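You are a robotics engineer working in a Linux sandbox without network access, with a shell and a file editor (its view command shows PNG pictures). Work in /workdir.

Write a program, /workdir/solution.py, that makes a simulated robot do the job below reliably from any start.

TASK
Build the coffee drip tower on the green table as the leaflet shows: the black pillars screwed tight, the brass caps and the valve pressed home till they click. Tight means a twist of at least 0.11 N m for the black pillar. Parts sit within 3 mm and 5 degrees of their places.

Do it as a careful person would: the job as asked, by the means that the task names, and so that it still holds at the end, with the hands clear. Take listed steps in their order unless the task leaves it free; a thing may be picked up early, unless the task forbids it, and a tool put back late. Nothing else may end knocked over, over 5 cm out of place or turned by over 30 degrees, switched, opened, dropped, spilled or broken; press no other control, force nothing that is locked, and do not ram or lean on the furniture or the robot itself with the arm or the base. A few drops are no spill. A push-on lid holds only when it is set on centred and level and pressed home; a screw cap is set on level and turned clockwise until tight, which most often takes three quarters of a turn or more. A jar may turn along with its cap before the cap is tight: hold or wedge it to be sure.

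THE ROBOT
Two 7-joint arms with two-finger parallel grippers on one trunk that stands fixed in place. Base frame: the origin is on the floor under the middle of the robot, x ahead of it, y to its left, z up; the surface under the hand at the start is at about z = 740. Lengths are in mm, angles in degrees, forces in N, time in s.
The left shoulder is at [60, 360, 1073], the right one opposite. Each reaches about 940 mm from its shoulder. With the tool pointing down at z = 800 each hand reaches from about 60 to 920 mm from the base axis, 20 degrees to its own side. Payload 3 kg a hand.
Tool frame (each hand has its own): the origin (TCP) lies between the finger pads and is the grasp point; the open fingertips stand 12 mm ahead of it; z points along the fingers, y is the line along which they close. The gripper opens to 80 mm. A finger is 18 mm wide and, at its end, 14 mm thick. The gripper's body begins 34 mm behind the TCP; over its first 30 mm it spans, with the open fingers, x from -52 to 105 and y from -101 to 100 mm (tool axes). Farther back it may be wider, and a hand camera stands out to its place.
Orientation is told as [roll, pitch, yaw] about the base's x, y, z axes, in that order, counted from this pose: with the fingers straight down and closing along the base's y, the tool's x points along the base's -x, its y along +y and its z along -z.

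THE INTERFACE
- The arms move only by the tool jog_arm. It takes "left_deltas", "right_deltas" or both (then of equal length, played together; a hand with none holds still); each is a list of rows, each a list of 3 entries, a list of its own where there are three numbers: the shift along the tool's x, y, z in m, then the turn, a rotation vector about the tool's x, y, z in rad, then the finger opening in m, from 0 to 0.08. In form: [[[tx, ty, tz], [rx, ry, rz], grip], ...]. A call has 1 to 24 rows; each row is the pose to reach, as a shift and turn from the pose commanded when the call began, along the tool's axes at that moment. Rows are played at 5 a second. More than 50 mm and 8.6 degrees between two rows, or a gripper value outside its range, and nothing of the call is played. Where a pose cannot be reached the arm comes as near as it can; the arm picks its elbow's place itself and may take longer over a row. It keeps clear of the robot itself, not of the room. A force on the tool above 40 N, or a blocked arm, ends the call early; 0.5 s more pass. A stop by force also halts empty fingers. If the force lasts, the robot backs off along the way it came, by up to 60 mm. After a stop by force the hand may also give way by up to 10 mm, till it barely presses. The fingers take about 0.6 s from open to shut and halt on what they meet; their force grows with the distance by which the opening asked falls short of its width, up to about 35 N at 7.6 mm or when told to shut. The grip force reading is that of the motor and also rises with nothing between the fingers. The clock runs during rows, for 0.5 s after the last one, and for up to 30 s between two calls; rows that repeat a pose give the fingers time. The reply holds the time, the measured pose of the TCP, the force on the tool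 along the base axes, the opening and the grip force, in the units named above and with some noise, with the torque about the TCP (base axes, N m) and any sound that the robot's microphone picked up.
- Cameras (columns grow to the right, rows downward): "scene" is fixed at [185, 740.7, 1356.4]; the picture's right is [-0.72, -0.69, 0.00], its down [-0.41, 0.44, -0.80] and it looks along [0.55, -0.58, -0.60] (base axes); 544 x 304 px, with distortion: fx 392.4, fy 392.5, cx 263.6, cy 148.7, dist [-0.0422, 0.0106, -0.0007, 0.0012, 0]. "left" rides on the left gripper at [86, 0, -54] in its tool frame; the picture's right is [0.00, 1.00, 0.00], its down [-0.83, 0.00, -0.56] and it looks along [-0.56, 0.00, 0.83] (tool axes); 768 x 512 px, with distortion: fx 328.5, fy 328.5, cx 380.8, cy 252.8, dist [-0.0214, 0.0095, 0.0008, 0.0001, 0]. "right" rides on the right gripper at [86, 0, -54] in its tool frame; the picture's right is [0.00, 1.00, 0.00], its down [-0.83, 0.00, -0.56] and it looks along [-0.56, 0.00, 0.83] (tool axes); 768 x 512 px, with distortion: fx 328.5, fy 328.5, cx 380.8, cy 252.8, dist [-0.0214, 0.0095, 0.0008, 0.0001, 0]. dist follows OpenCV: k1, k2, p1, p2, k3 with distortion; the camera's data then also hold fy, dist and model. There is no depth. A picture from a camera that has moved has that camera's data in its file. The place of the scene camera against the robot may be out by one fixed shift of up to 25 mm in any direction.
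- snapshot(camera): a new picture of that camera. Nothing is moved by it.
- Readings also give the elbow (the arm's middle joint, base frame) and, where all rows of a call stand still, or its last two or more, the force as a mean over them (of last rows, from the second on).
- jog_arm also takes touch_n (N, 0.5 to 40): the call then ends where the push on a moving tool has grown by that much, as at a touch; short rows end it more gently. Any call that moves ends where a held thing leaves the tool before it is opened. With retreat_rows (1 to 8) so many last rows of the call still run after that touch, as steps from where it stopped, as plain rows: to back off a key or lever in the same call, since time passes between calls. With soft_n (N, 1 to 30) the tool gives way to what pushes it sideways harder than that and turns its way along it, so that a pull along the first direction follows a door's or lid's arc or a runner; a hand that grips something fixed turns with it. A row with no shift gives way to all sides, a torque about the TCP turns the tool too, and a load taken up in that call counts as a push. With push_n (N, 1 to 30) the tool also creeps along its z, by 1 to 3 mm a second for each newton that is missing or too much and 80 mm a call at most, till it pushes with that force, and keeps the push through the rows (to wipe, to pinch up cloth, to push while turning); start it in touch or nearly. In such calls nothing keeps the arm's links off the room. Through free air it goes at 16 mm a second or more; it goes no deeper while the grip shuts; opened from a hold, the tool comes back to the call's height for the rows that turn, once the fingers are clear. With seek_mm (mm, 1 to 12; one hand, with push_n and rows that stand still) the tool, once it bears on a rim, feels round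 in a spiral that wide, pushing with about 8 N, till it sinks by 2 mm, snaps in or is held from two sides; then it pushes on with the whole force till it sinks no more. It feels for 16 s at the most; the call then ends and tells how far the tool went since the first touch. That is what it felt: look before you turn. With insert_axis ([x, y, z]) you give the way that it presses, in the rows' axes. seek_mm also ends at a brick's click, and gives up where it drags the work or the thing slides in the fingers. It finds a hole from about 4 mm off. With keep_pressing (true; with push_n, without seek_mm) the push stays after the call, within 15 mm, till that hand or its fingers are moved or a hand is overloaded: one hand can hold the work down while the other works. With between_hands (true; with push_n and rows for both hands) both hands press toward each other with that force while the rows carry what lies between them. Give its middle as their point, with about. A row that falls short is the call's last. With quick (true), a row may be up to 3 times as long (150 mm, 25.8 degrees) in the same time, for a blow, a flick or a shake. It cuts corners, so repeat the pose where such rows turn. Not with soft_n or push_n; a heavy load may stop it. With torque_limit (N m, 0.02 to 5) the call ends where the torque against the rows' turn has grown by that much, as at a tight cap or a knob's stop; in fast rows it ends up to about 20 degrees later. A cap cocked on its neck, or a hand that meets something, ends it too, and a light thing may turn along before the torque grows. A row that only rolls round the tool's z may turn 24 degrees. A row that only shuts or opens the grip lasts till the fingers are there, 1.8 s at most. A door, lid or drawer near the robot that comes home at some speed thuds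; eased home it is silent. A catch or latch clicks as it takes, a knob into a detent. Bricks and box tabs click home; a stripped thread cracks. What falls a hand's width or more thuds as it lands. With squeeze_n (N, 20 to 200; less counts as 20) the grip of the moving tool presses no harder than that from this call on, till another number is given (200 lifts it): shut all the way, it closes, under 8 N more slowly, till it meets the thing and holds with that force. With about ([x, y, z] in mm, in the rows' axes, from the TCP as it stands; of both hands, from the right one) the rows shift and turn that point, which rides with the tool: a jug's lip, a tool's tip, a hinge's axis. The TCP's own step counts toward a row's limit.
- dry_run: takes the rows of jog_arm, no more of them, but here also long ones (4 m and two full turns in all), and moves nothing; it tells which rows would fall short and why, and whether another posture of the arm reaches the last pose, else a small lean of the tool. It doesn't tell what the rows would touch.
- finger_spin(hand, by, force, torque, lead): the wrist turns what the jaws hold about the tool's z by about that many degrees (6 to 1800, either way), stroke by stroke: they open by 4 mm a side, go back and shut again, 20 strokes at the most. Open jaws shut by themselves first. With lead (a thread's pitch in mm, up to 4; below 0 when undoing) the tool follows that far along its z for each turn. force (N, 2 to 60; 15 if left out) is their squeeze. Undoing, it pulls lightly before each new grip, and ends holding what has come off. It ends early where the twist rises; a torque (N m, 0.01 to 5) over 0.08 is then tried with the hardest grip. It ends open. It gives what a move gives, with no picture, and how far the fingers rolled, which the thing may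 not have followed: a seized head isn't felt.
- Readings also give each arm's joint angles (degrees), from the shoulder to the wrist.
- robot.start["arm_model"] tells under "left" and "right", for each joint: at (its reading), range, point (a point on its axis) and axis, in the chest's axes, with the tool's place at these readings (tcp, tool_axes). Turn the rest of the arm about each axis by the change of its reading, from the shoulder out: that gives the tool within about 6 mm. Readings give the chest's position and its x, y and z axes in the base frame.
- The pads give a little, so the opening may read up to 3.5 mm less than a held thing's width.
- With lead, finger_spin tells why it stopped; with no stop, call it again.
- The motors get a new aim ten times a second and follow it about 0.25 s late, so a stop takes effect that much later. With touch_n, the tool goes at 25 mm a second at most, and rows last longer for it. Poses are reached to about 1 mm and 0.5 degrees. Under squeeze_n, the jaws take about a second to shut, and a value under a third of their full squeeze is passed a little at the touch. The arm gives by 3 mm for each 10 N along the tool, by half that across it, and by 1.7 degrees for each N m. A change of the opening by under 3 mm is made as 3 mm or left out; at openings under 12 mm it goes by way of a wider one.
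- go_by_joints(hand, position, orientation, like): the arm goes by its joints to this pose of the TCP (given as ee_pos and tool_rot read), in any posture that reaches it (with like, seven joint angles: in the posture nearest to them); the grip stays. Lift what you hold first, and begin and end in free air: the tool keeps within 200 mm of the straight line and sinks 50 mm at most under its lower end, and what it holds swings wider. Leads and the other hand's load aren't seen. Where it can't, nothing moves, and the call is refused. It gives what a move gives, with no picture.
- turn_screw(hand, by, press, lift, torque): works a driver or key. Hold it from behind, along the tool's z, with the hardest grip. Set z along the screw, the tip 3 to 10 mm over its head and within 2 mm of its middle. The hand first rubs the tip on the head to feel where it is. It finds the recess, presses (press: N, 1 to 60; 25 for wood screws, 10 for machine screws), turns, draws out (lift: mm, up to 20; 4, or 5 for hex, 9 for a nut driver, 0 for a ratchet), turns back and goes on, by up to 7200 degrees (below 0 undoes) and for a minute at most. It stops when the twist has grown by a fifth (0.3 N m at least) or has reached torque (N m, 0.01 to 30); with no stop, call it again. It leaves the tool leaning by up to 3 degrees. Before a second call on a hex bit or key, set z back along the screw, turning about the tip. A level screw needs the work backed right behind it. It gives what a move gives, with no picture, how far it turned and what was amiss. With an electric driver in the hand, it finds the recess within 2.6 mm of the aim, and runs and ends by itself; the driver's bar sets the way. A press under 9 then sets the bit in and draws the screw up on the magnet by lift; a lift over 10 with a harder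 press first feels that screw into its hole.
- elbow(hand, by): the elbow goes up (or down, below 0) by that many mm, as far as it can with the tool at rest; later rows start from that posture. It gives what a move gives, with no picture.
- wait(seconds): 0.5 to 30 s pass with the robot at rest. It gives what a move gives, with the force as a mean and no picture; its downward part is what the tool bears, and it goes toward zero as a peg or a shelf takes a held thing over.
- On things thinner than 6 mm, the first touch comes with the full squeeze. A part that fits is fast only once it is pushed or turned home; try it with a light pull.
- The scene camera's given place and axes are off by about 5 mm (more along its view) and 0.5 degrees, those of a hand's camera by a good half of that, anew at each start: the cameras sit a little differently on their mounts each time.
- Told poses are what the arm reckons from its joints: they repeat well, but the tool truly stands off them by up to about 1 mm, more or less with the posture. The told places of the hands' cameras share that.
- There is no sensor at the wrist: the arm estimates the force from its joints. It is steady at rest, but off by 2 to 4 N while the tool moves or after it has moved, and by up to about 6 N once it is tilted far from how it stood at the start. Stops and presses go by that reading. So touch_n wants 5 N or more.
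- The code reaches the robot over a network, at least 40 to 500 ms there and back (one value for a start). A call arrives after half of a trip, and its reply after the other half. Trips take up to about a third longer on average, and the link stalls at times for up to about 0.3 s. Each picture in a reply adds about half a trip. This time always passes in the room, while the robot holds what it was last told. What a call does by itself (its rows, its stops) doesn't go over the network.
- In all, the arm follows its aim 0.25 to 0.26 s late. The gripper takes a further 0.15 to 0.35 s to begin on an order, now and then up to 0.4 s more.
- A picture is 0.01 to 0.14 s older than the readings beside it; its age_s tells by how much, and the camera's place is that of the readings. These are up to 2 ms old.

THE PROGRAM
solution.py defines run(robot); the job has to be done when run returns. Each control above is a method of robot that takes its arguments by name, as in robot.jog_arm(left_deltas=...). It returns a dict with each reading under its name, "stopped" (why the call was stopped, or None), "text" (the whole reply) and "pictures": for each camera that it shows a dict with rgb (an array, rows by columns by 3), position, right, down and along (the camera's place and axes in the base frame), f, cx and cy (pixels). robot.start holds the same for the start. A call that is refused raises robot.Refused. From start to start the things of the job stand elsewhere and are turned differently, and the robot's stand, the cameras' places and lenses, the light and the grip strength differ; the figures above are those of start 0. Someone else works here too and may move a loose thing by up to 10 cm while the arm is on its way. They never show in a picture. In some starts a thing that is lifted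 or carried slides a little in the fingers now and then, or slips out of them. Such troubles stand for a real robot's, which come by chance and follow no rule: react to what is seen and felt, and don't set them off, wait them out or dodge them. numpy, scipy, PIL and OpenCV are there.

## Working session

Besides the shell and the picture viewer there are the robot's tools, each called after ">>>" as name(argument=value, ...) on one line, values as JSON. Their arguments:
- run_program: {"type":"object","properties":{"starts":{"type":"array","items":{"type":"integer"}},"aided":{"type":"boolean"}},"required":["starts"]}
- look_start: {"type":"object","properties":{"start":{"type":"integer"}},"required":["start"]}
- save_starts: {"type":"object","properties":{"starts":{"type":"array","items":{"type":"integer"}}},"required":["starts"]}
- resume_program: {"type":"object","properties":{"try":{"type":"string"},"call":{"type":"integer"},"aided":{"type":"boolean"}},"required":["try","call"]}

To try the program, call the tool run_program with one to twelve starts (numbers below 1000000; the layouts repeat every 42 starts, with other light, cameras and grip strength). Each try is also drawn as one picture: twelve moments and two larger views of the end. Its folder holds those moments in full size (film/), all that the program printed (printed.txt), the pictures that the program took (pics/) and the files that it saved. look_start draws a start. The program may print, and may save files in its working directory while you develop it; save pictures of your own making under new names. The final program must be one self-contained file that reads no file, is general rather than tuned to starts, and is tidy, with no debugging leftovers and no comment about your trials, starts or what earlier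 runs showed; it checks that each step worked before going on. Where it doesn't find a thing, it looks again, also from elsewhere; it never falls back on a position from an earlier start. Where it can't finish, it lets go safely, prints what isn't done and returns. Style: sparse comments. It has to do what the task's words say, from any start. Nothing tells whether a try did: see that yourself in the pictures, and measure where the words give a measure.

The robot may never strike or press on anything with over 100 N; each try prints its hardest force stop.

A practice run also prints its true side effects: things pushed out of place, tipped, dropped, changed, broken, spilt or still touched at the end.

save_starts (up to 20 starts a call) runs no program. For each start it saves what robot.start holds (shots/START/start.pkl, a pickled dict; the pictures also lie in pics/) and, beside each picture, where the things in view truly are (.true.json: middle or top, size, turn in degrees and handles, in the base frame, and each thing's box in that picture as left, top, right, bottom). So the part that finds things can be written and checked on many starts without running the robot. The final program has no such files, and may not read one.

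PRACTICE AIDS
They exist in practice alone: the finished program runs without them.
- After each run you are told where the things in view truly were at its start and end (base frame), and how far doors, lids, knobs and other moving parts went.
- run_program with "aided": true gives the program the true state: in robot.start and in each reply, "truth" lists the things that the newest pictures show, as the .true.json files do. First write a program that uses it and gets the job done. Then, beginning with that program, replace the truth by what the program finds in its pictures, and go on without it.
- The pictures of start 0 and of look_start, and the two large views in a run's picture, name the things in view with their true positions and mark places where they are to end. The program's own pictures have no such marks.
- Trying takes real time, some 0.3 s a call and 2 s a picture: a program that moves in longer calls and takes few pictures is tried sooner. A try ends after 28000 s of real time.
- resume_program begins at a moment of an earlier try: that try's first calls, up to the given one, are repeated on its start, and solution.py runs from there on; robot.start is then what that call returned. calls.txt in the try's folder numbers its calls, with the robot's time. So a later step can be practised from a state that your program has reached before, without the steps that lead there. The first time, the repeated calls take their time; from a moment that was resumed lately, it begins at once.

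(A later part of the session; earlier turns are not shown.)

```bash
cd /workdir && cat src/50_job.py exp/hooks.py exp/e7.py exp/util.py cp.py dev.py
```

```text
# ---------------------------------------------------------------- the job

PARK = {"left": Pose([430, 500, 1100], tool(0)), "right": Pose([430, -500, 1100], tool(0))}
NUDGES = ((0, 0), (1.3, 0), (-1.3, 0), (0, 0), (0, 1.3), (0, -1.3), (2.6, 0), (-2.6, 0))


class Job(Bench):
    def __init__(self, robot):
        super().__init__()
        state = dict(robot.start)
        self.arms = {name: Arm(robot, name, state) for name in HANDS}
        self.lost_near = None

    def screen(self, arm, near, without=None):
        return screen_round(self.things(without) + arm.load, near)

    def travel(self, arm, goal):
        for other in self.arms.values():
            if other is not arm and goal is not PARK[arm.name] and dist(other.pose.p, PARK[other.name].p) > 30:
                self.travel(other, PARK[other.name])
        way = route(self.room(self.things()), arm.name, arm.pose, goal, arm.boxes)
        if way is None:
            raise Trouble("no clear way for the " + arm.name + " arm")
        stopped = arm.move(*way)
        if stopped or dist(arm.pose.p, goal.p) > 6 or twist(arm.pose, goal) > 3:
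            raise Trouble("the " + arm.name + " arm did not get there: " + (stopped or "out of reach"))

    def look_from(self, arm, poses):
        """Views from these poses, or from as near to them as there is room and reach for."""
        views, room = [], self.room(self.things())
        for pose in poses:
            options = (within_reach(arm.name, pose.shifted(Z * up)) for up in (0, 50, 100, 150, 200))
            for option in (o for o in options if clearance(room, arm.name, o, arm.boxes) > 25):
                with contextlib.suppress(Trouble):
                    self.travel(arm, option)
                views.append(arm.look())
                break
        return views

    # ------------------------------------------------------------ looking for things

    def overview(self, arm):
        side, centre = SIDE[arm.name], self.base.p * [1, 1, 0]
        spots = ((-150, 300, -18), (30, 290, -8), (40, 70, -12), (-150, 70, -18))
        return self.look_from(arm, [Pose(centre + [x, side * y, 1030], tool(0, lean)) for x, y, lean in spots])

    def close_ups(self, arm, p, height):
        yaws = [bearing(p - SHOULDER[arm.name]) + SIDE[arm.name] * a for a in (75, 0, -85)]
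        return self.look_from(arm, [Pose(p * [1, 1, 0] - heading(yaw) * 35 + Z * height, tool(yaw)) for yaw in yaws])

    def survey(self, pictures):
        """Finds the base, calibrates both hand cameras on it, and finds the parts."""
        views = [View(pictures[hand], arm.gap, arm.fix) for hand, arm in self.arms.items()]
        base, score = find_base(views, (650, 50), 450)
        for arm, (x, y) in itertools.product(self.arms.values(), ((450, 200), (600, 0))):
            if score < 0.55:
                views += self.look_from(arm, [Pose([x, y * SIDE[arm.name], 1080], tool(0, -10))])
                base, score = find_base(views, (650, 50), 450)
        if score < 0.4:
            raise Trouble("the base was not found")
        self.base, views = base, []
        for arm in self.arms.values():
            wide = self.overview(arm)
            close = self.close_ups(arm, self.base.p, 915)
            arm.fix, self.base = calibrate(close + wide[2:], self.base)
            for view in wide:
                view.correct(arm.fix)
            views += wide + close
        self.table = Table(views, self.base.p)
        self.take_stock(views, self.base.p, 560)
        self.map_clutter(views)

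    def seek(self):
        """Looks for the missing parts, first round where one was lost."""
        if self.lost_near is not None:
            arm = min(self.arms.values(), key=lambda a: dist(SHOULDER[a.name], self.lost_near) + 0.5 * dist(a.pose.p, self.lost_near))
            arm.opening = 80
            if self.take_stock(self.close_ups(arm, self.lost_near, 930), self.lost_near, 160):
                return
        views = []
        for arm in self.arms.values():
            arm.opening = 80
            views += self.overview(arm)
        self.take_stock(views, self.base.p, 560)

    def lose(self, part, near):
        if part in self.loose:
            self.loose.remove(part)
        self.lost_near = near

    # ------------------------------------------------------------ taking and placing

    def take(self, arm, part, hold):
        kind, width = part.kind, span(part.kind, hold)
        arm.opening = min(width + kind.slack, 80)
        planned = part.pose @ hold.inv()
        try:
            self.travel(arm, planned.shifted(Z * 60))
        except Trouble:
            self.failed.append((arm.name, planned))
            raise
        view, hidden = arm.look(), self.screen(arm, part.pose.p, part)
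        yaws = np.arange(-180, 180, 10) if part.lying else np.arange(-kind.period / 2, kind.period / 2 + 1, 3)
        pose, _ = locate([view], kind.outline, part.pose, 9, yaws, hidden=hidden)
        if likeness([view], kind, pose, hidden) < 0.33:
            self.lose(part, part.middle)
            raise Trouble("the " + kind.name + " is not where it was")
        grasp, part.pose = pose @ hold.inv(), pose
        if awkwardness(self.room(self.things(part)), arm.name, grasp, arm.opening, 60) == math.inf and \
                (dist(grasp.p, planned.p) > 2.5 or twist(grasp, planned) > 6):
            raise Trouble("the " + kind.name + " has moved")
        if arm.move(grasp.shifted(Z * 35)) or arm.move(grasp, shift=5, touch_n=9) or dist(arm.pose.p, grasp.p) > 3:
            self.failed.append((arm.name, grasp))
            arm.move(grasp.shifted(Z * 60))
            raise Trouble("the fingers did not get to the " + kind.name)
        arm.grip(0)
        if not kind.width - 4 < arm.gap < width + 2:
            arm.grip(width + kind.slack)
            arm.move(grasp.shifted(Z * 60))
            raise Trouble("the fingers missed the " + kind.name)
        self.loose.remove(part)
        arm.part, arm.hold = part, centred(kind, arm.pose.inv() @ pose, hold)
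        arm.lift(20, shift=6)
        arm.lift(40)
        self.check_grip(arm)

    def check_grip(self, arm):
        if arm.part and arm.gap < arm.part.kind.width - 5:
            part, arm.part, arm.hold = arm.part, None, None
            self.lose(part, arm.pose.p)
            raise Trouble("the " + part.kind.name + " slipped out")

    def check_hold(self, arm, view):
        """Measures how the part sits in the fingers."""
        self.check_grip(arm)
        hold, score = fit_hold(view, arm.part.kind, arm.hold)
        if score > 0.3:
            arm.hold = hold
        return score

    def check_tower(self, arm, view, step):
        """Finds the tower again and gives the step's place."""
        hidden = self.screen(arm, self.base.p)
        base, score = follow([view], outline_of(s for s in self.steps if s.done), self.base, hidden)
        if score < 0.33:
            raise Trouble("the tower is not where it was")
        if step.kind is not CAP:
            self.base = base
        found = refine([view], outline_of(step.guides), lambda x: base @ upright([x[0], x[1], 0], x[2]),
                       (0.4, 0.4, 0.15 if step.kind is RING else 1e-3), hidden, (2.5, 1.5, 1.5))
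        return found @ step.seat

    def insert(self, arm, step, end):
        """Lowers the held part into its place, turned as in end."""
        kind, spin = step.kind, upright(np.zeros(3), round((end.yaw - self.base.yaw) / 5) * 5)
        planned = end @ arm.hold.inv()
        self.travel(arm, planned.shifted(Z * step.rise))
        for ahead, aside in NUDGES:
            view = arm.look()
            self.check_hold(arm, view)
            goal = self.check_tower(arm, view, step) @ spin @ arm.hold.inv()
            goal = goal.shifted(np.cross(Z, goal.R[:, 1]) * -ahead + goal.R[:, 1] * aside)
            if twist(goal, planned) > (4 if kind is BLACK else 12) + abs(wrap(end.yaw - (self.base @ spin).yaw)):
                raise Trouble("the " + kind.name + " has tipped in the fingers")
            arm.move(Pose([*goal.p[:2], arm.pose.p[2]], goal.R))
            touched = arm.move(goal.shifted(Z * (step.entry + 4)), shift=5, touch_n=8) or \
                arm.move(goal.shifted(Z * -10), shift=1.3, touch_n=6)
            self.check_grip(arm)
            short = arm.pose.p[2] - goal.p[2]
            if touched and short < {BLACK: 6.5, CAP: 6, VALVE: 7}.get(kind, 3):
                return short
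            arm.lift(step.rise - short, shift=10)
        raise Trouble("the " + kind.name + " does not go into its place")

    def release(self, arm, rise):
        kind = arm.part.kind
        arm.grip(max(arm.gap + 3, span(kind, arm.hold) + kind.leave))
        arm.part = arm.hold = None
        arm.lift(25, shift=8)
        arm.lift(rise - 25)

    def set_down(self, arm, end):
        part = arm.part
        self.travel(arm, (end @ arm.hold.inv()).shifted(Z * 50))
        self.check_grip(arm)
        if not part.lying:
            self.check_hold(arm, arm.look())
        goal = end @ arm.hold.inv()
        if not (arm.move(goal.shifted(Z * 5), shift=5, touch_n=8) or arm.move(goal.shifted(Z * -10), shift=1.3, touch_n=6)):
            raise Trouble("the " + part.kind.name + " did not touch down")
        self.check_grip(arm)
        self.release(arm, 55)
        self.loose.append(Part(part.kind, end, part.floor if dist(end.p, part.pose.p) < 1 else TABLE))

    def put_away(self, arm):
        """Sets the held part down on a free spot, or where it came from."""
        part, room = arm.part, self.room(self.things())
        spots = self.free_spots(room, part.kind) if part.kind is not VALVE else []
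        ends = [upright(spot, yaw) @ part.at_origin for spot in spots for yaw in range(0, 360, 30)]
        cost, end = easiest(room, arm.name, ends + alike(part.pose, 360 if part.lying else 60), arm.hold, part.kind.width + 8, 50)
        if cost == math.inf:
            raise Trouble("no place to put the " + part.kind.name + " down")
        self.set_down(arm, end)

    def screw(self, arm):
        for _ in range(4):
            reply = arm.call("finger_spin", hand=arm.name, by=1000, force=25, torque=0.14, lead=1.0)
            if "torque asked" in reply["text"]:
                break
        arm.call("finger_spin", hand=arm.name, by=14, force=25, torque=0.25, lead=1.0)
        arm.opening = arm.gap

    def press(self, arm):
        """Presses straight down till it clicks, harder the second time."""
        for force in (30, 37):
            if "snap" not in arm.heard:
                arm.lift(-36, shift=1.5, touch_n=force)
        return "snap" in arm.heard

    def press_on_top(self, arm, step):
        top = (self.base @ step.seat).shifted(Z * (step.kind.height + 13))
        cost, pose = easiest(self.room(self.things()), arm.name, alike(top, 0), Pose(np.zeros(3), DOWN), 0, 30)
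        if cost == math.inf:
            return False
        arm.opening = 0
        self.travel(arm, Pose(pose.p + Z * 30, pose.R @ DOWN))
        arm.lift(-40, shift=3, touch_n=6)
        clicked = self.press(arm)
        arm.lift(40, shift=10)
        return clicked

    def check_seat(self, arm, step):
        """Whether the part is seen in its place; also follows the tower."""
        view, kind = arm.look(), step.kind
        hidden = screen_round([thing for thing in self.things() if (kind, thing[0]) != (FILTER, GLASS)], self.base.p)
        if kind is not CAP:
            built = outline_of(s for s in self.steps if s.done or s is step and kind is not BLACK)
            base, score = follow([view], built, self.base, screen_round(self.things() + [(kind, self.base @ step.seat)], self.base.p))
            self.base = base if score > 0.4 else self.base
        seat = self.base @ step.seat
        pose, score = locate([view], kind.outline, seat, 4, np.arange(-30, 30, 3) if kind is BLACK else (0,), hidden=hidden)
        return score, (pose.p - seat.p)[:2]

    def advance(self, step):
        """Makes one transfer toward this step."""
        if any(self.missing(kind) for kind in LOOKS):
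            self.seek()
        transfer, final = self.plan(step)
        arm, transfer.part.pose = self.arms[transfer.hand], transfer.start
        self.take(arm, transfer.part, transfer.hold)
        if not final:
            return self.set_down(arm, transfer.end)
        arm.heard = ""
        self.insert(arm, step, transfer.end)
        if step.kind is BLACK:
            self.screw(arm)
        clicked = step.kind not in (CAP, VALVE) or self.press(arm)
        self.release(arm, {CARAFE: 130, CAP: 40}.get(step.kind, 55))
        self.check_seat(arm, step)
        if not (clicked or self.press_on_top(arm, step)):
            print("The", step.kind.name, "was not heard to click.")
        step.done = True

    def do(self, step):
        setbacks = 0
        while not step.done:
            try:
                for arm in self.arms.values():
                    self.check_grip(arm)
                    if arm.part:
                        self.put_away(arm)
                self.advance(step)
            except Trouble as trouble:
                print("Setback:", trouble)
                setbacks += 1
                if setbacks > 5:
                    raise


def hook(name):
    def deco(f):
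        old=getattr(Job,name)
        setattr(Job,name,lambda self,*a,**k:f(old,self,*a,**k))
    return deco
D=lambda g:'%.0f/%.0f'%(wrap(bearing(g.R[:,1])-90),np.degrees(np.arcsin(-g.R[2,0])))
@hook('plan')
def _(old,self,step):
    t=time.process_time(); r=old(self,step); (cost,hand,part,hold,start,end),final=r
    log('PLAN',part.kind.name,hand,'cost %.1f'%cost,'pick',part.middle,D(start@hold.inv()),'put' if final else 'stage %s'%end.p,D(end@hold.inv()),'%.1fs'%(time.process_time()-t)); return r
_likeness=likeness
def likeness(views,kind,pose,hidden=None):
    s=_likeness(views,kind,pose,hidden)
    if len(views)==1: log('  likeness %.2f'%s,pose(Z*kind.outline.middle),truth_of(kind,pose.p),overlay(views[0],[(kind.outline,pose,hidden)],kind.name,pad=60))
    return s
@hook('take')
def _(old,self,arm,part,hold):
    p0=part.pose; old(self,arm,part,hold); log('  took: moved',part.pose.p-p0.p,'gap',arm.gap,'hold',relative(arm.hold,hold))
@hook('take_stock')
def _(old,self,views,middle,reach):
    n=len(self.loose); r=old(self,views,middle,reach); log('  stock',len(views),r,[(p.kind.name,np.round(p.middle).tolist(),round(p.score,2)) for p in self.loose[n:]]); return r
@hook('check_hold')
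def _(old,self,arm,view):
    h0=arm.hold; s=old(self,arm,view); k=arm.part.kind
    tag=overlay(view,[(k.outline,view.tool@arm.hold,None)],'hold'); P=view.tool@arm.hold
    pickle.dump((k.name,h0.p,h0.R,arm.fix.p,arm.fix.R,arm.gap,N['clock'],arm.name,N.get('truth')),open('%s_hold.pkl'%tag,'wb'))
    log('  hold',relative(arm.hold,h0),'score %.2f gap %.1f'%(s,arm.gap),P(Z*k.outline.middle),'tilt %.1f'%angle_between(P.axis,Z),truth_of(k,arm.pose.p),tag); return s
@hook('check_tower')
def _(old,self,arm,view,step):
    try: r=old(self,arm,view,step)
    except Trouble: r=None; raise
    finally:
        hid=self.screen(arm,self.base.p); g=(r or self.base@step.seat)@step.seat.inv(); built=outline_of(s for s in self.steps if s.done)
        items=[(built,g,hid)]+([(arm.part.kind.outline,view.tool@arm.hold,None)] if arm.part else [])
        log('  tower',self.base.p[:2],'%.1f'%self.base.yaw,'guides',g.p[:2]-self.base.p[:2],'%.1f'%(g.yaw-self.base.yaw),'score %.2f %.2f'%(match([view],built,g,hidden=hid)[0],match([view],outline_of(step.guides),g,hidden=hid)[0]),overlay(view,items,step.kind.name,size=700))
    return r
@hook('insert')
def _(old,self,arm,step,end):
    s=old(self,arm,step,end); log('  inserted: short %.1f'%s); return s
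@hook('check_seat')
def _(old,self,arm,step):
    s=old(self,arm,step); p=(self.base@step.seat); log('  seat %.2f'%s[0],s[1],'base',self.base.p[:2],'%.1f'%self.base.yaw,truth_of(step.kind,p.p),overlay(N['view'],[(step.kind.outline,p,screen_round(self.things(),p.p))],'seat',pad=60)); return s
@hook('travel')
def _(old,self,arm,goal):
    try: old(self,arm,goal)
    except Trouble as e:
        P=Posture(arm.name,goal); log('  travel failed',e,arm.pose.p,goal.p,turn_of(arm.pose.R.T@goal.R),arm.state[arm.name+'_joint angles'],'model',np.round([P.span,P.bend,P.roll,P.spin]),P.elbow,arm.state[arm.name+'_elbow']); raise
@hook('advance')
def _(old,self,step):
    try: old(self,step)
    except Trouble as e: log('!! TROUBLE',e); raise
    N['n']=N.get('n',0)+1; checkpoint(self,'%02d'%N['n'])
@hook('survey')
def _(old,self,pictures):
    old(self,pictures); checkpoint(self,'00')
def run(robot):
    job=Job(robot)
    try:
        if 'STATE' in globals(): restore(job,STATE)
        else: job.survey(robot.start['pictures'])
        for step in job.steps: job.do(step)
        for arm in job.arms.values(): job.travel(arm,PARK[arm.name])
        print('finished',job.arms['left'].state['clock'])
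    except Trouble as e: print('TROUBLE',e,[s.done for s in job.steps].count(True))
    except Exception: print(traceback.format_exc()[-600:])
np.set_printoptions(precision=1,suppress=True,linewidth=170)
import re,pickle,base64,zlib,time,functools,traceback
N={'img':0}; LOG=open('log.txt','w',buffering=1)
def log(*a): print(*a,file=LOG)
def overlay(view,items,name,size=420,pad=25):
    pxs=[trace(view,o,p,h)[1] for o,p,h in items]; px=np.vstack(pxs+[view.project(items[0][1].p[None])] if not len(pxs[0]) else pxs[:1])
    c=(px.min(0)+px.max(0))/2; w=min((px.max(0)-px.min(0)).max()+2*pad,700); s=size/w
    M=np.array([[-s,0,size/2+s*c[0]],[0,-s,size/2+s*c[1]]])
    im=cv2.warpAffine(np.ascontiguousarray(view.rgb[...,::-1]),M,(size,size),flags=cv2.INTER_CUBIC)
    for q,col in zip(pxs,[(255,0,255),(0,255,255),(255,255,0)]):
        for p in q@M[:,:2].T+M[:,2]: cv2.circle(im,(int(p[0]*8),int(p[1]*8)),7,col,-1,cv2.LINE_AA,3)
    N['img']+=1; f='d%03d_%s.jpg'%(N['img'],name.replace(' ','_')); cv2.imwrite(f,im); return f[:4]
_call=Arm.call
def call(self,control,**a):
    r=_call(self,control,**a)
    extra=[l for l in r['text'].split('\n') if l and not l.startswith(('chest','left','right','clock','truth'))]
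    if extra: log('    [%s %s %.0fs]'%(control,self.name,r['clock']),re.sub('stopped in row.*as much as was asked.*tool got','touch',' | '.join(extra))[:300],'z',round(self.pose.p[2],1),'F',self.force,'gap',self.gap)
    return r
Arm.call=call
_look=Arm.look
def look(self):
    r=self.robot.snapshot(camera=self.name); N['truth']=r.get('truth',[]); N['clock']=r.get('clock'); N['view']=v=View(r['pictures'][self.name],self.gap,self.fix); return v
Arm.look=look
def truth_of(kind,near):
    w=kind.name.split(); T=[t for t in N.get('truth',[]) if w[0] in t['name'] and w[-1] in t['name']]
    if not T: return ''
    t=min(T,key=lambda t:dist(t['centre'],near)); return 'T%s tilt %s'%(t['centre'],t['tilt'])
def relative(hold,ref):
    d=hold@ref.inv(); return '%s %s'%(d.p,turn_of(d.R))
def snapshot_state(job):
    name={id(v):k for k,v in globals().items() if isinstance(v,Kind)}; P=lambda p:(p.p.tolist(),p.R.tolist())
    return dict(base=P(job.base),steps=[s.done for s in job.steps],loose=[(name[id(p.kind)],P(p.pose),p.floor) for p in job.loose],
        fix={h:P(a.fix) for h,a in job.arms.items()},opening={h:a.opening for h,a in job.arms.items()},clutter=np.round(job.clutter,1).astype(np.float32),
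        table=(job.table.cells[0,0].tolist(),np.packbits(job.table.top),np.packbits(job.table.bare),len(job.table.top)))
def restore(job,d):
    job.base=Pose(*d['base']); job.loose=[Part(globals()[k],Pose(*p),f) for k,p,f in d['loose']]; job.clutter=np.array(d['clutter'],float)
    for s,done in zip(job.steps,d['steps']): s.done=done
    for h,a in job.arms.items(): a.fix=Pose(*d['fix'][h]); a.opening=d['opening'][h]
    o,top,bare,n=d['table']; t=job.table=Table.__new__(Table); t.cells=table_grid(np.array(o)+640,640,4).reshape(n,n,3)
    t.top,t.bare=(np.unpackbits(m)[:n*n].reshape(n,n)>0 for m in (top,bare)); t.leeway=4*cv2.distanceTransform(t.top.astype(np.uint8),cv2.DIST_L2,3)
def checkpoint(job,tag):
    clock=job.arms['left'].state['clock']
    pickle.dump((clock,snapshot_state(job)),open('cp_%s.pkl'%tag,'wb')); log('== checkpoint',tag,'clock',clock,'wall %.0f'%(time.time()-T0))
T0=time.time()
import sys,pickle,glob,zlib,base64
d=glob.glob(f'/workdir/runs/{sys.argv[1]}_*')[0]
clock,state=pickle.load(open(f'{d}/cp_{sys.argv[2]}.pkl','rb'))
open('/workdir/exp/state.py','w').write('STATE=pickle.loads(zlib.decompress(base64.b64decode(%r)))\n'%base64.b64encode(zlib.compress(pickle.dumps(state))))
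L=[l.split() for l in open(d+'/calls.txt')]
print(d.split('/')[-1],min(L,key=lambda l:abs(float(l[1])-clock)),clock)
import glob,json,os,sys,pickle,time
sys.path.append("/workdir")
exec(''.join(open(f).read() for f in sorted(glob.glob('/workdir/src/*.py'))))
np.set_printoptions(precision=2,suppress=True,linewidth=170)
def fix_of(c): return Pose(c[:3],Rotation.from_rotvec(c[3:]).as_matrix())
def load(f,fix=None,gap=80):
    f=f[:-4] if f.endswith('.png') else f
    d=json.load(open(f+'.json')); d['rgb']=cv2.imread(f+'.png')[...,::-1]
    v=View(d,gap,fix or Pose(np.zeros(3))); v.name=f; return v
def L0(run,n):
    f=glob.glob(f'/workdir/runs/{run}_start0/pics/{n}_*.png')[0]; h='left' if 'left' in f else 'right'
    return load(f,fix_of(np.load(f'/workdir/tmp/cal0_{h}.npy')))
def show(view,outline,pose,size=360,hidden=None,pad=12,text=''):
    _,px,n=trace(view,outline,pose,hidden)
    if not len(px): px=view.project(pose.p[None])
    c=(px.min(0)+px.max(0))/2; w=(px.max(0)-px.min(0)).max()+2*pad; s=size/w
    M=np.array([[-s,0,size/2+s*c[0]],[0,-s,size/2+s*c[1]]])
    im=cv2.warpAffine(np.ascontiguousarray(view.rgb[...,::-1]),M,(size,size),flags=cv2.INTER_CUBIC)
    for p in px@M[:,:2].T+M[:,2]: cv2.circle(im,(int(p[0]*8),int(p[1]*8)),8,(255,0,255),-1,cv2.LINE_AA,3)
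    cv2.putText(im,text,(3,12),0,0.42,(0,0,255),1)
    return im
def sheet(ims,cols,out='/workdir/tmp/m.png'):
    ims=list(ims); H=max(i.shape[0] for i in ims);W=max(i.shape[1] for i in ims)
    ims=[cv2.copyMakeBorder(i,0,H-i.shape[0],0,W-i.shape[1],0) for i in ims]
    while len(ims)%cols: ims.append(np.zeros_like(ims[0]))
    cv2.imwrite(out,np.vstack([np.hstack(ims[i:i+cols]) for i in range(0,len(ims),cols)]))
def survey_views(run):
    clock,st=pickle.load(open(f'/workdir/runs/{run}/cp_00.pkl','rb'))
    fs=sorted(f for f in glob.glob(f'/workdir/runs/{run}/pics/*.png') if 'scene' not in f)
    return [load(f,Pose(*st['fix']['left' if 'left' in f else 'right'])) for f in fs],Pose(*st['base'])
def ortho(views,middle,reach=520,step=2,z=TABLE):
    g=table_grid(middle,reach,step); g[:,2]=z; n=int(len(g)**.5)
    st=[]
    for v in views:
        px=v.project(g); c=v.pick(v.rgb,px).astype(np.float32); c[~v.sees(px)]=np.nan; st.append(c)
    import warnings
    with warnings.catch_warnings():
        warnings.simplefilter('ignore'); m=np.nan_to_num(np.nanmedian(st,0))
    return np.ascontiguousarray(m.reshape(n,n,3)[::-1,::-1,::-1].astype(np.uint8)),g,n
```

```bash
cd /workdir && ls runs/ | tail -12 && grep -n -B14 -A12 "slipped out" runs/024_start14/log.txt | cut -c1-260 | head -70
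```

```text
022_start34
022_start35
022_start37
022_start4
023_start0
023_start37
024_start14
024_start15
024_start17
024_start30
024_start34
024_start35
```

```bash
cd /workdir && cut -c1-260 runs/024_start30/log.txt | head -60; echo ------; cut -c1-260 runs/024_start15/log.txt | head -60
```

```text
  stock 14 True [('walnut ring', [745.0, 265.0, 745.0], 0.83), ('walnut ring', [580.0, 260.0, 745.0], 0.78), ('black pillar', [680.0, -90.0, 814.0], 0.74), ('black pillar', [680.0, -145.0, 814.0], 0.74), ('black pillar', [680.0, -200.0, 814.0], 0.68), ('beech 
== checkpoint 00 clock 49.9 wall 119
PLAN tank cover left cost 12.2 pick [846.9  74.  748.6] 165/-20 stage [ 430.  -150.2  740. ] -45/-20 6.1s
  likeness 0.81 [846.7  74.  748.6] T[847.0, 74.0, 748.0] tilt 0 d001
  took: moved [-0.2 -0.   0. ] gap 54.8 hold [ 0.4  0.  -0.4] [0. 0. 0.]
  hold [-0.1  0.1  0.6] [-0.   0.1 -0. ] score 0.82 gap 54.8 [ 430.5 -150.9  798.1] tilt 0.2 T[431.0, -151.0, 798.0] tilt 0 d002
    [jog_arm left 116s] touch z 755.6 F [-3.4  0.9  2.1] gap 54.8
== checkpoint 01 clock 120.4 wall 184
PLAN black pillar left cost 3.0 pick [680.2 -90.  813.6] -58/-0 put -30/-0 4.3s
  likeness 0.87 [679.9 -89.8 813.6] T[680.0, -90.0, 814.0] tilt 0 d003
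  took: moved [-0.4  0.2  0. ] gap 18.5 hold [0.4 0.  0.2] [0. 0. 0.]
    [jog_arm left 137s] stopped in row 4 (left hand): the held thing left the tool; the commanded pose is now the measured one z 907.5 F [-1.3 -1.7  0.7] gap 0.0
  travel failed the left arm did not get there: stopped in row 4 (left hand): the held thing left the tool; the commanded pose is now the measured one [712.8  -5.7 907.5] [738.8  59.6 906.2] [  0.1   0.3 -13.1] [14.5, 48.2, 21.4, 73.2, -18.1, 61.5, -5.2] model
!! TROUBLE the left arm did not get there: stopped in row 4 (left hand): the held thing left the tool; the commanded pose is now the measured one
  stock 3 True [('black pillar', [672.0, -169.0, 802.0], 0.46)]
PLAN black pillar right cost 6.1 pick [ 680.2 -145.1  813.6] 61/-0 put 30/-0 0.4s
  likeness 0.84 [ 680.4 -145.   813.6] T[680.0, -145.0, 814.0] tilt 0 d004
  took: moved [0.2 0.1 0. ] gap 18.5 hold [-0.1  0.  -0.7] [0. 0. 0.]
  hold [-0.1  0.2 -0.1] [-0.5  0.1  0.3] score 0.85 gap 18.5 [739.5  59.6 871.3] tilt 0.7 T[738.0, 59.0, 872.0] tilt 1 d005
  tower [680.6  60. ] -0.0 guides [0. 0.] 0.0 score 0.82 0.82 d006
    [jog_arm right 175s] touch z 863.3 F [ 0.1 -0.6  2.7] gap 18.5
  inserted: short 4.1
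    [finger_spin right 237s] fingers rolled: 1000.0 | strokes: 7 z 860.9 F [-0.3 -0.9  1.5] gap 29.8
    [finger_spin right 283s] fingers rolled: 415.0 | strokes: 5 | stopped: the twist at the wrist rose to the torque asked for z 860.7 F [-0.1 -0.7  0.7] gap 29.8
    [finger_spin right 297s] fingers rolled: 1.0 | strokes: 2 | stopped: the twist at the wrist rose to the torque asked for z 860.8 F [-0.5 -1.1  0.3] gap 29.8
  seat 0.85 [-0.1  0.3] base [682.2  64.4] -7.5 T[739.0, 57.0, 825.0] tilt 0 d007
== checkpoint 02 clock 300.7 wall 404
PLAN black pillar right cost 3.9 pick [ 680.  -200.1  813.6] -57/-0 put 8/-0 0.2s
  likeness 0.87 [ 680.9 -200.5  813.6] T[680.0, -200.0, 814.0] tilt 0 d008
  took: moved [ 0.9 -0.4  0. ] gap 18.5 hold [ 0.1  0.  -0.4] [0. 0. 0.]
  travel failed no clear way for the right arm [ 681.2 -200.9  908.1] [660.  118.  905.6] [ -0.1  -0.1 -68. ] [25.5, 27.4, -12.1, 106.1, 7.6, 47.3, 70.1] model [680.  64.   0. -31.] [ 293.  -174.4 1207. ] [264.0, -282.1, 1316.0]
!! TROUBLE no clear way for the right arm
  travel failed no clear way for the right arm [ 681.2 -200.9  908.1] [400.  274.5 886.6] [  -0.1   -0.1 -119.9] [25.5, 27.4, -12.1, 106.1, 7.6, 47.3, 70.1] model [632.  54.   0.  -2.] [ 188.8 -119.6 1252.7] [264.0, -282.1, 1316.0]
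  travel failed no clear way for the right arm [ 681.2 -200.9  908.1] [400.  274.5 886.6] [  -0.1   -0.1 -119.9] [25.5, 27.4, -12.1, 106.1, 7.6, 47.3, 70.1] model [632.  54.   0.  -2.] [ 188.8 -119.6 1252.7] [264.0, -282.1, 1316.0]
  travel failed no clear way for the right arm [ 681.2 -200.9  908.1] [400.  274.5 886.6] [  -0.1   -0.1 -119.9] [25.5, 27.4, -12.1, 106.1, 7.6, 47.3, 70.1] model [632.  54.   0.  -2.] [ 188.8 -119.6 1252.7] [264.0, -282.1, 1316.0]
  travel failed no clear way for the right arm [ 681.2 -200.9  908.1] [400.  274.5 886.6] [  -0.1   -0.1 -119.9] [25.5, 27.4, -12.1, 106.1, 7.6, 47.3, 70.1] model [632.  54.   0.  -2.] [ 188.8 -119.6 1252.7] [264.0, -282.1, 1316.0]
  travel failed no clear way for the right arm [ 681.2 -200.9  908.1] [400.  274.5 886.6] [  -0.1   -0.1 -119.9] [25.5, 27.4, -12.1, 106.1, 7.6, 47.3, 70.1] model [632.  54.   0.  -2.] [ 188.8 -119.6 1252.7] [264.0, -282.1, 1316.0]
------
  stock 14 True [('walnut ring', [673.0, 389.0, 745.0], 0.74), ('walnut ring', [467.0, 395.0, 745.0], 0.74), ('black pillar', [546.0, 50.0, 814.0], 0.76), ('black pillar', [538.0, -4.0, 814.0], 0.7), ('black pillar', [530.0, -58.0, 814.0], 0.61), ('beech pilla
== checkpoint 00 clock 53.0 wall 129
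PLAN tank cover left cost 8.0 pick [720.9 174.6 748.6] 15/-10 stage [400.   90.7 740. ] -15/-10 8.0s
  likeness 0.80 [721.4 174.5 748.6] T[722.0, 174.0, 748.0] tilt 0 d001
  took: moved [ 0.6 -0.2  0. ] gap 54.5 hold [-0.6  0.  -0.4] [0. 0. 0.]
  hold [-0.3  0.5  0. ] [-0.1  0.1 -0. ] score 0.82 gap 54.5 [400.5  90.6 798.3] tilt 0.5 T[400.0, 90.0, 798.0] tilt 0 d002
    [jog_arm left 111s] touch z 754.5 F [-0.3 -1.2  0.3] gap 54.3
== checkpoint 01 clock 114.8 wall 188
PLAN black pillar left cost 3.0 pick [546.   50.1 813.6] -70/-0 put -15/-0 4.9s
  likeness 0.84 [547.1  49.5 813.6] T[547.0, 50.0, 814.0] tilt 0 d003
  took: moved [ 1.1 -0.6  0. ] gap 18.8 hold [0.2 0.  0.5] [0. 0. 0.]
  hold [-0.2  0.6  0.1] [ 0.4 -0.1  0.2] score 0.81 gap 18.8 [636.4 210.3 870.9] tilt 0.5 T[636.0, 210.0, 871.0] tilt 0 d004
  tower [579.9 209.9] -0.0 guides [ 0. -0.] -0.0 score 0.86 0.86 d005
    [jog_arm left 141s] touch z 867.9 F [-0.6  0.6  1.2] gap 18.5
  hold [ 1.  -0.1  2.9] [-0.5 -3.2  0.2] score 0.82 gap 18.5 [638.9 209.2 867.8] tilt 3.1 T[639.0, 209.0, 868.0] tilt 3 d006
  tower [585.2 209.5] 0.1 guides [ 0. -0.] 0.0 score 0.86 0.86 d007
    [jog_arm left 149s] touch z 868.0 F [-3.2 -0.2  1.6] gap 18.5
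  inserted: short 4.7
    [finger_spin left 214s] fingers rolled: 1000.0 | strokes: 7 z 866.5 F [-0.2 -1.4  0.7] gap 29.8
    [finger_spin left 252s] fingers rolled: 432.0 | strokes: 5 | stopped: the twist at the wrist rose to the torque asked for z 866.2 F [ 0.2 -1.4 -0.9] gap 30.8
    [finger_spin left 258s] fingers rolled: 14.0 | strokes: 1 z 866.1 F [-0.6 -0.6  0.1] gap 30.8
  seat 0.64 [ 2.7 -5.8] base [587.  211.5] 0.1 T[645.0, 204.0, 825.0] tilt 0 d008
== checkpoint 02 clock 262.8 wall 334
PLAN black pillar left cost 3.2 pick [530.1 -58.5 813.6] -127/-0 put -15/-0 0.4s
  likeness 0.82 [530.8 -59.6 813.6] T[531.0, -59.0, 814.0] tilt 0 d009
  took: moved [ 0.6 -1.1  0. ] gap 18.8 hold [ 0.9  0.  -0.8] [0. 0. 0.]
  hold [-0.3  0.6 -0.1] [ 0.3  0.1 -0. ] score 0.82 gap 18.8 [559.6 261.  870.7] tilt 0.2 T[560.0, 261.0, 871.0] tilt 0 d010
  tower [587.3 211.3] -6.8 guides [-0. -0.] -0.0 score 0.81 0.82 d011
    [jog_arm left 287s] touch z 863.2 F [-0.7 -0.9  0.6] gap 18.8
  inserted: short 4.1
    [finger_spin left 350s] fingers rolled: 1000.0 | strokes: 7 z 861.2 F [-0.2 -1.1 -1.1] gap 29.8
    [finger_spin left 387s] fingers rolled: 406.0 | strokes: 5 | stopped: the twist at the wrist rose to the torque asked for z 859.6 F [0.5 0.2 0.9] gap 29.8
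    [finger_spin left 400s] fingers rolled: 1.0 | strokes: 2 | stopped: the twist at the wrist rose to the torque asked for z 859.6 F [ 0.1 -0.6 -1. ] gap 29.8
  seat 0.84 [ 0.  -0.5] base [581.8 212.7] -12.3 T[565.0, 268.0, 825.0] tilt 0 d012
== checkpoint 03 clock 404.1 wall 452
PLAN brass cap right cost 17.4 pick [458.5 127.5 748. ] 71/0 stage [404.3 173.7 749.9] 71/0 3.3s
  likeness 0.81 [457.8 127.8 748. ] T[459.0, 127.0, 748.0] tilt 101 d013
  took: moved [-0.2  0.5  0. ] gap 20.4 hold [-0.4  0.  -0.9] [0. 0. 0.]
    [jog_arm right 436s] touch z 752.4 F [-0.1  0.4  0.5] gap 20.4
== checkpoint 04 clock 440.2 wall 477
PLAN black pillar right cost 3.1 pick [537.8  -4.  813.6] -13/-0 put 48/-0 0.2s
  likeness 0.82 [537.7  -3.9 813.6] T[539.0, -5.0, 814.0] tilt 0 d014
!! TROUBLE the black pillar slipped out
  stock 3 False []
  stock 8 False []
!! TROUBLE no way to take and place the black pillar
  stock 3 False []
  stock 8 False []
!! TROUBLE no way to take and place the black pillar
  stock 3 False []
  stock 8 False []
!! TROUBLE no way to take and place the black pillar
  stock 3 False []
  stock 8 False []
!! TROUBLE no way to take and place the black pillar
  stock 3 False []
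  stock 8 False []
!! TROUBLE no way to take and place the black pillar
```

```bash
cd /workdir && grep -n "PLAN beech" runs/024_start14/log.txt | head -3; awk 'NR>=95' runs/024_start14/log.txt | cut -c1-220 | head -60; ls runs/024_start14/pics | tail -40 | grep png | tr '\n' ' '; ls runs/024_start30/pics | grep png | tr '\n' ' '; ls runs/024_start15/pics | grep png | head -50 | tr '\n' ' '
```

```text
60:PLAN beech pillar right cost 5.1 pick [799.8 -41.1 811.1] 60/10 stage [460.  295.9 740. ] 60/10 5.9s
107:PLAN beech pillar left cost 3.4 pick [460.  295.9 799.1] -15/-10 put -149/-10 1.2s
116:PLAN beech pillar right cost 5.7 pick [ 799.5 -150.5  811.1] 60/20 put 31/20 1.3s
  inserted: short -0.0
  seat 0.70 [-0.3 -0.5] base [732.6 116.1] -14.1 T[733.0, 115.0, 886.0] tilt 0 d035
== checkpoint 11 clock 758.7 wall 717
PLAN drip spreader left cost 4.6 pick [ 460.  -101.3  748.2] -45/-0 put -14/-0 0.7s
  likeness 0.71 [ 460.2 -101.9  748.2] T[460.0, -101.0, 748.0] tilt 0 d036
  took: moved [ 0.2 -0.5  0. ] gap 54.7 hold [-0.1  0.  -0.3] [0. 0. 0.]
  hold [ 0.4  0.7 -0.4] [-0.2 -0.7 -0. ] score 0.69 gap 54.7 [732.6 115.7 966.7] tilt 0.7 T[733.0, 116.0, 967.0] tilt 0 d037
  tower [732.9 115.2] -14.1 guides [-0.1 -0.2] 0.0 score 0.69 0.69 d038
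    [jog_arm left 781s] touch z 936.0 F [1.7 0.5 0.1] gap 54.7
  inserted: short 0.2
  seat 0.73 [ 0.2 -0.2] base [733.2 116. ] -14.1 T[734.0, 116.0, 925.0] tilt 0 d039
== checkpoint 12 clock 784.4 wall 739
PLAN beech pillar left cost 3.4 pick [460.  295.9 799.1] -15/-10 put -149/-10 1.2s
  likeness 0.80 [461.9 294.5 799.1] T[461.0, 295.0, 799.0] tilt 0 d040
  took: moved [ 1.9 -1.4  0. ] gap 19.8 hold [ 0.3  0.  -0.1] [0. 0. 0.]
  hold [-0.1  0.8 -0.1] [0.3 0.1 0. ] score 0.80 gap 19.8 [790.8 101.2 982.1] tilt 0.3 T[790.0, 102.0, 982.0] tilt 1 d041
  tower [733.3 114.6] -14.1 guides [0. 0.] 0.0 score 0.71 0.63 d042
    [jog_arm left 811s] touch z 969.9 F [ 1.5  0.  -0.6] gap 19.8
  inserted: short -0.1
  seat 0.81 [-0.   0.1] base [733.7 115.2] -14.0 T[789.0, 102.0, 933.0] tilt 0 d043
== checkpoint 13 clock 814.4 wall 771
PLAN beech pillar right cost 5.7 pick [ 799.5 -150.5  811.1] 60/20 put 31/20 1.3s
  likeness 0.78 [ 799.2 -150.7  811.1] T[800.0, -150.0, 811.0] tilt 0 d044
  took: moved [-0.2 -0.2  0. ] gap 19.8 hold [-0.1  0.  -0.5] [0. 0. 0.]
  travel failed no clear way for the right arm [ 798.1 -151.3  907.8] [ 716.8  170.4 1019.9] [ 9.9 -0.2 27.2] [-5.7, 45.9, 25.0, 83.8, -4.1, 40.1, -46.9] model [700.  55.   3. -10.] [ 291.  -170.1 1204.3] [341.0, -353.2,
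!! TROUBLE no clear way for the right arm
    [jog_arm right 838s] heard: thud | stopped in row 24 (right hand): the held thing left the tool; the commanded pose is now the measured one z 913.8 F [-0.3  0.1 -0.2] gap 0.0
  travel failed the right arm did not get there: stopped in row 24 (right hand): the held thing left the tool; the commanded pose is now the measured one [512.4 250.8 913.8] [459.4 354.3 887.9] [-1.7 -4.  -8.6] [35.8, 42
  stock 3 False []
  stock 8 False []
PLAN beech pillar right cost 5.3 pick [799.7 -96.1 811.1] 15/20 put 31/20 0.6s
  likeness 0.77 [799.3 -96.  811.1] T[800.0, -95.0, 811.0] tilt 0 d045
  took: moved [-0.4  0.1  0. ] gap 19.8 hold [ 0.3  0.  -0.5] [0. 0. 0.]
  travel failed no clear way for the right arm [797.9 -96.3 909.3] [ 717.1  170.6 1020. ] [ -5.2  -0.1 -14.9] [11.3, 44.0, 10.4, 84.3, -14.6, 33.0, 13.4] model [701.  55.   3. -10.] [ 291.2 -169.9 1203.7] [330.0, -291.0,
!! TROUBLE no clear way for the right arm
  hold [-0.3  0.4  0.1] [-0.3 -0.5  0. ] score 0.75 gap 19.8 [551.  294.8 848.6] tilt 0.7 T[552.0, 296.0, 849.0] tilt 0 d046
    [jog_arm right 899s] touch z 838.2 F [ 0.  -0.5 -0.1] gap 19.8
  stock 3 True [('beech pillar', [546.0, 286.0, 799.0], 0.37)]
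PLAN beech pillar left cost 4.0 pick [550.  295.2 799.1] 60/-0 put -29/-0 1.9s
  likeness 0.00 [549.8 293.1 799.1] T[550.0, 295.0, 799.0] tilt 0 d047
!! TROUBLE the beech pillar is not where it was
  stock 3 True [('beech pillar', [551.0, 296.0, 799.0], 0.52)]
PLAN beech pillar left cost 4.0 pick [551.2 296.1 799.1] 60/-10 put -14/-10 1.5s
  likeness 0.00 [549.8 293.3 799.1] T[550.0, 295.0, 799.0] tilt 0 d048
!! TROUBLE the beech pillar is not where it was
297_left.png 299_left.png 301_left.png 303_left.png 305_left.png 307_left.png 310_right.png 312_right.png 314_right.png 316_right.png 318_right.png 325_right.png 334_left.png 336_left.png 338_left.png 340_left.png 342_left.png 344_left.png 346_left.png 348_left.png 000_left.png 000_right.png 000_scene.png 004_left.png 006_left.png 009_left.png 011_left.png 014_left.png 016_left.png 019_left.png 023_right.png 026_right.png 028_right.png 031_right.png 033_right.png 036_right.png 038_right.png 044_left.png 055_left.png 064_left.png 073_left.png 076_left.png 078_left.png 082_right.png 090_right.png 104_right.png 107_right.png 000_left.png 000_right.png 000_scene.png 004_left.png 006_left.png 009_left.png 011_left.png 014_left.png 016_left.png 019_left.png 023_right.png 026_right.png 028_right.png 031_right.png 033_right.png 036_right.png 038_right.png 042_left.png 051_left.png 061_left.png 069_left.png 075_left.png 088_left.png 091_left.png 098_left.png 111_left.png 116_right.png 130_right.png 137_right.png 139_right.png 142_right.png 146_left.png 148_left.png 150_left.png 152_left.png 156_right.png 158_right.png 160_right.png 162_right.png 164_right.png 166_right.png 168_right.png 173_left.png 175_left.png 177_left.png 179_left.png 182_right.png 184_right.png 186_right.png 188_right.png 
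```

```bash
cd /workdir && cat mont.py; python3 mont.py tmp/m.png 3 0.66 1 runs/024_start30/pics/073_left.png runs/024_start30/pics/076_left.png runs/024_start30/pics/078_left.png runs/024_start15/pics/137_right.png runs/024_start15/pics/139_right.png runs/024_start15/pics/142_right.png runs/024_start14/pics/325_right.png runs/024_start14/d046_hold.jpg runs/024_start14/d047_beech_pillar.jpg
```

```text
import cv2, numpy as np, sys, glob, os
# usage: mont.py out cols scale flip files...
out,cols,sc,flip=sys.argv[1],int(sys.argv[2]),float(sys.argv[3]),int(sys.argv[4])
ims=[]
for f in sys.argv[5:]:
    im=cv2.imread(f)
    if flip: im=np.ascontiguousarray(im[::-1,::-1])
    im=cv2.resize(im,None,fx=sc,fy=sc,interpolation=cv2.INTER_AREA if sc<1 else cv2.INTER_CUBIC)
    cv2.putText(im,os.path.basename(f)[:-4],(4,16),0,0.5,(0,0,255),1); ims.append(im)
H=max(i.shape[0] for i in ims);W=max(i.shape[1] for i in ims)
ims=[cv2.copyMakeBorder(i,0,H-i.shape[0],0,W-i.shape[1],0) for i in ims]
while len(ims)%cols: ims.append(np.zeros_like(ims[0]))
cv2.imwrite(out,np.vstack([np.hstack(ims[i:i+cols]) for i in range(0,len(ims),cols)]))
```

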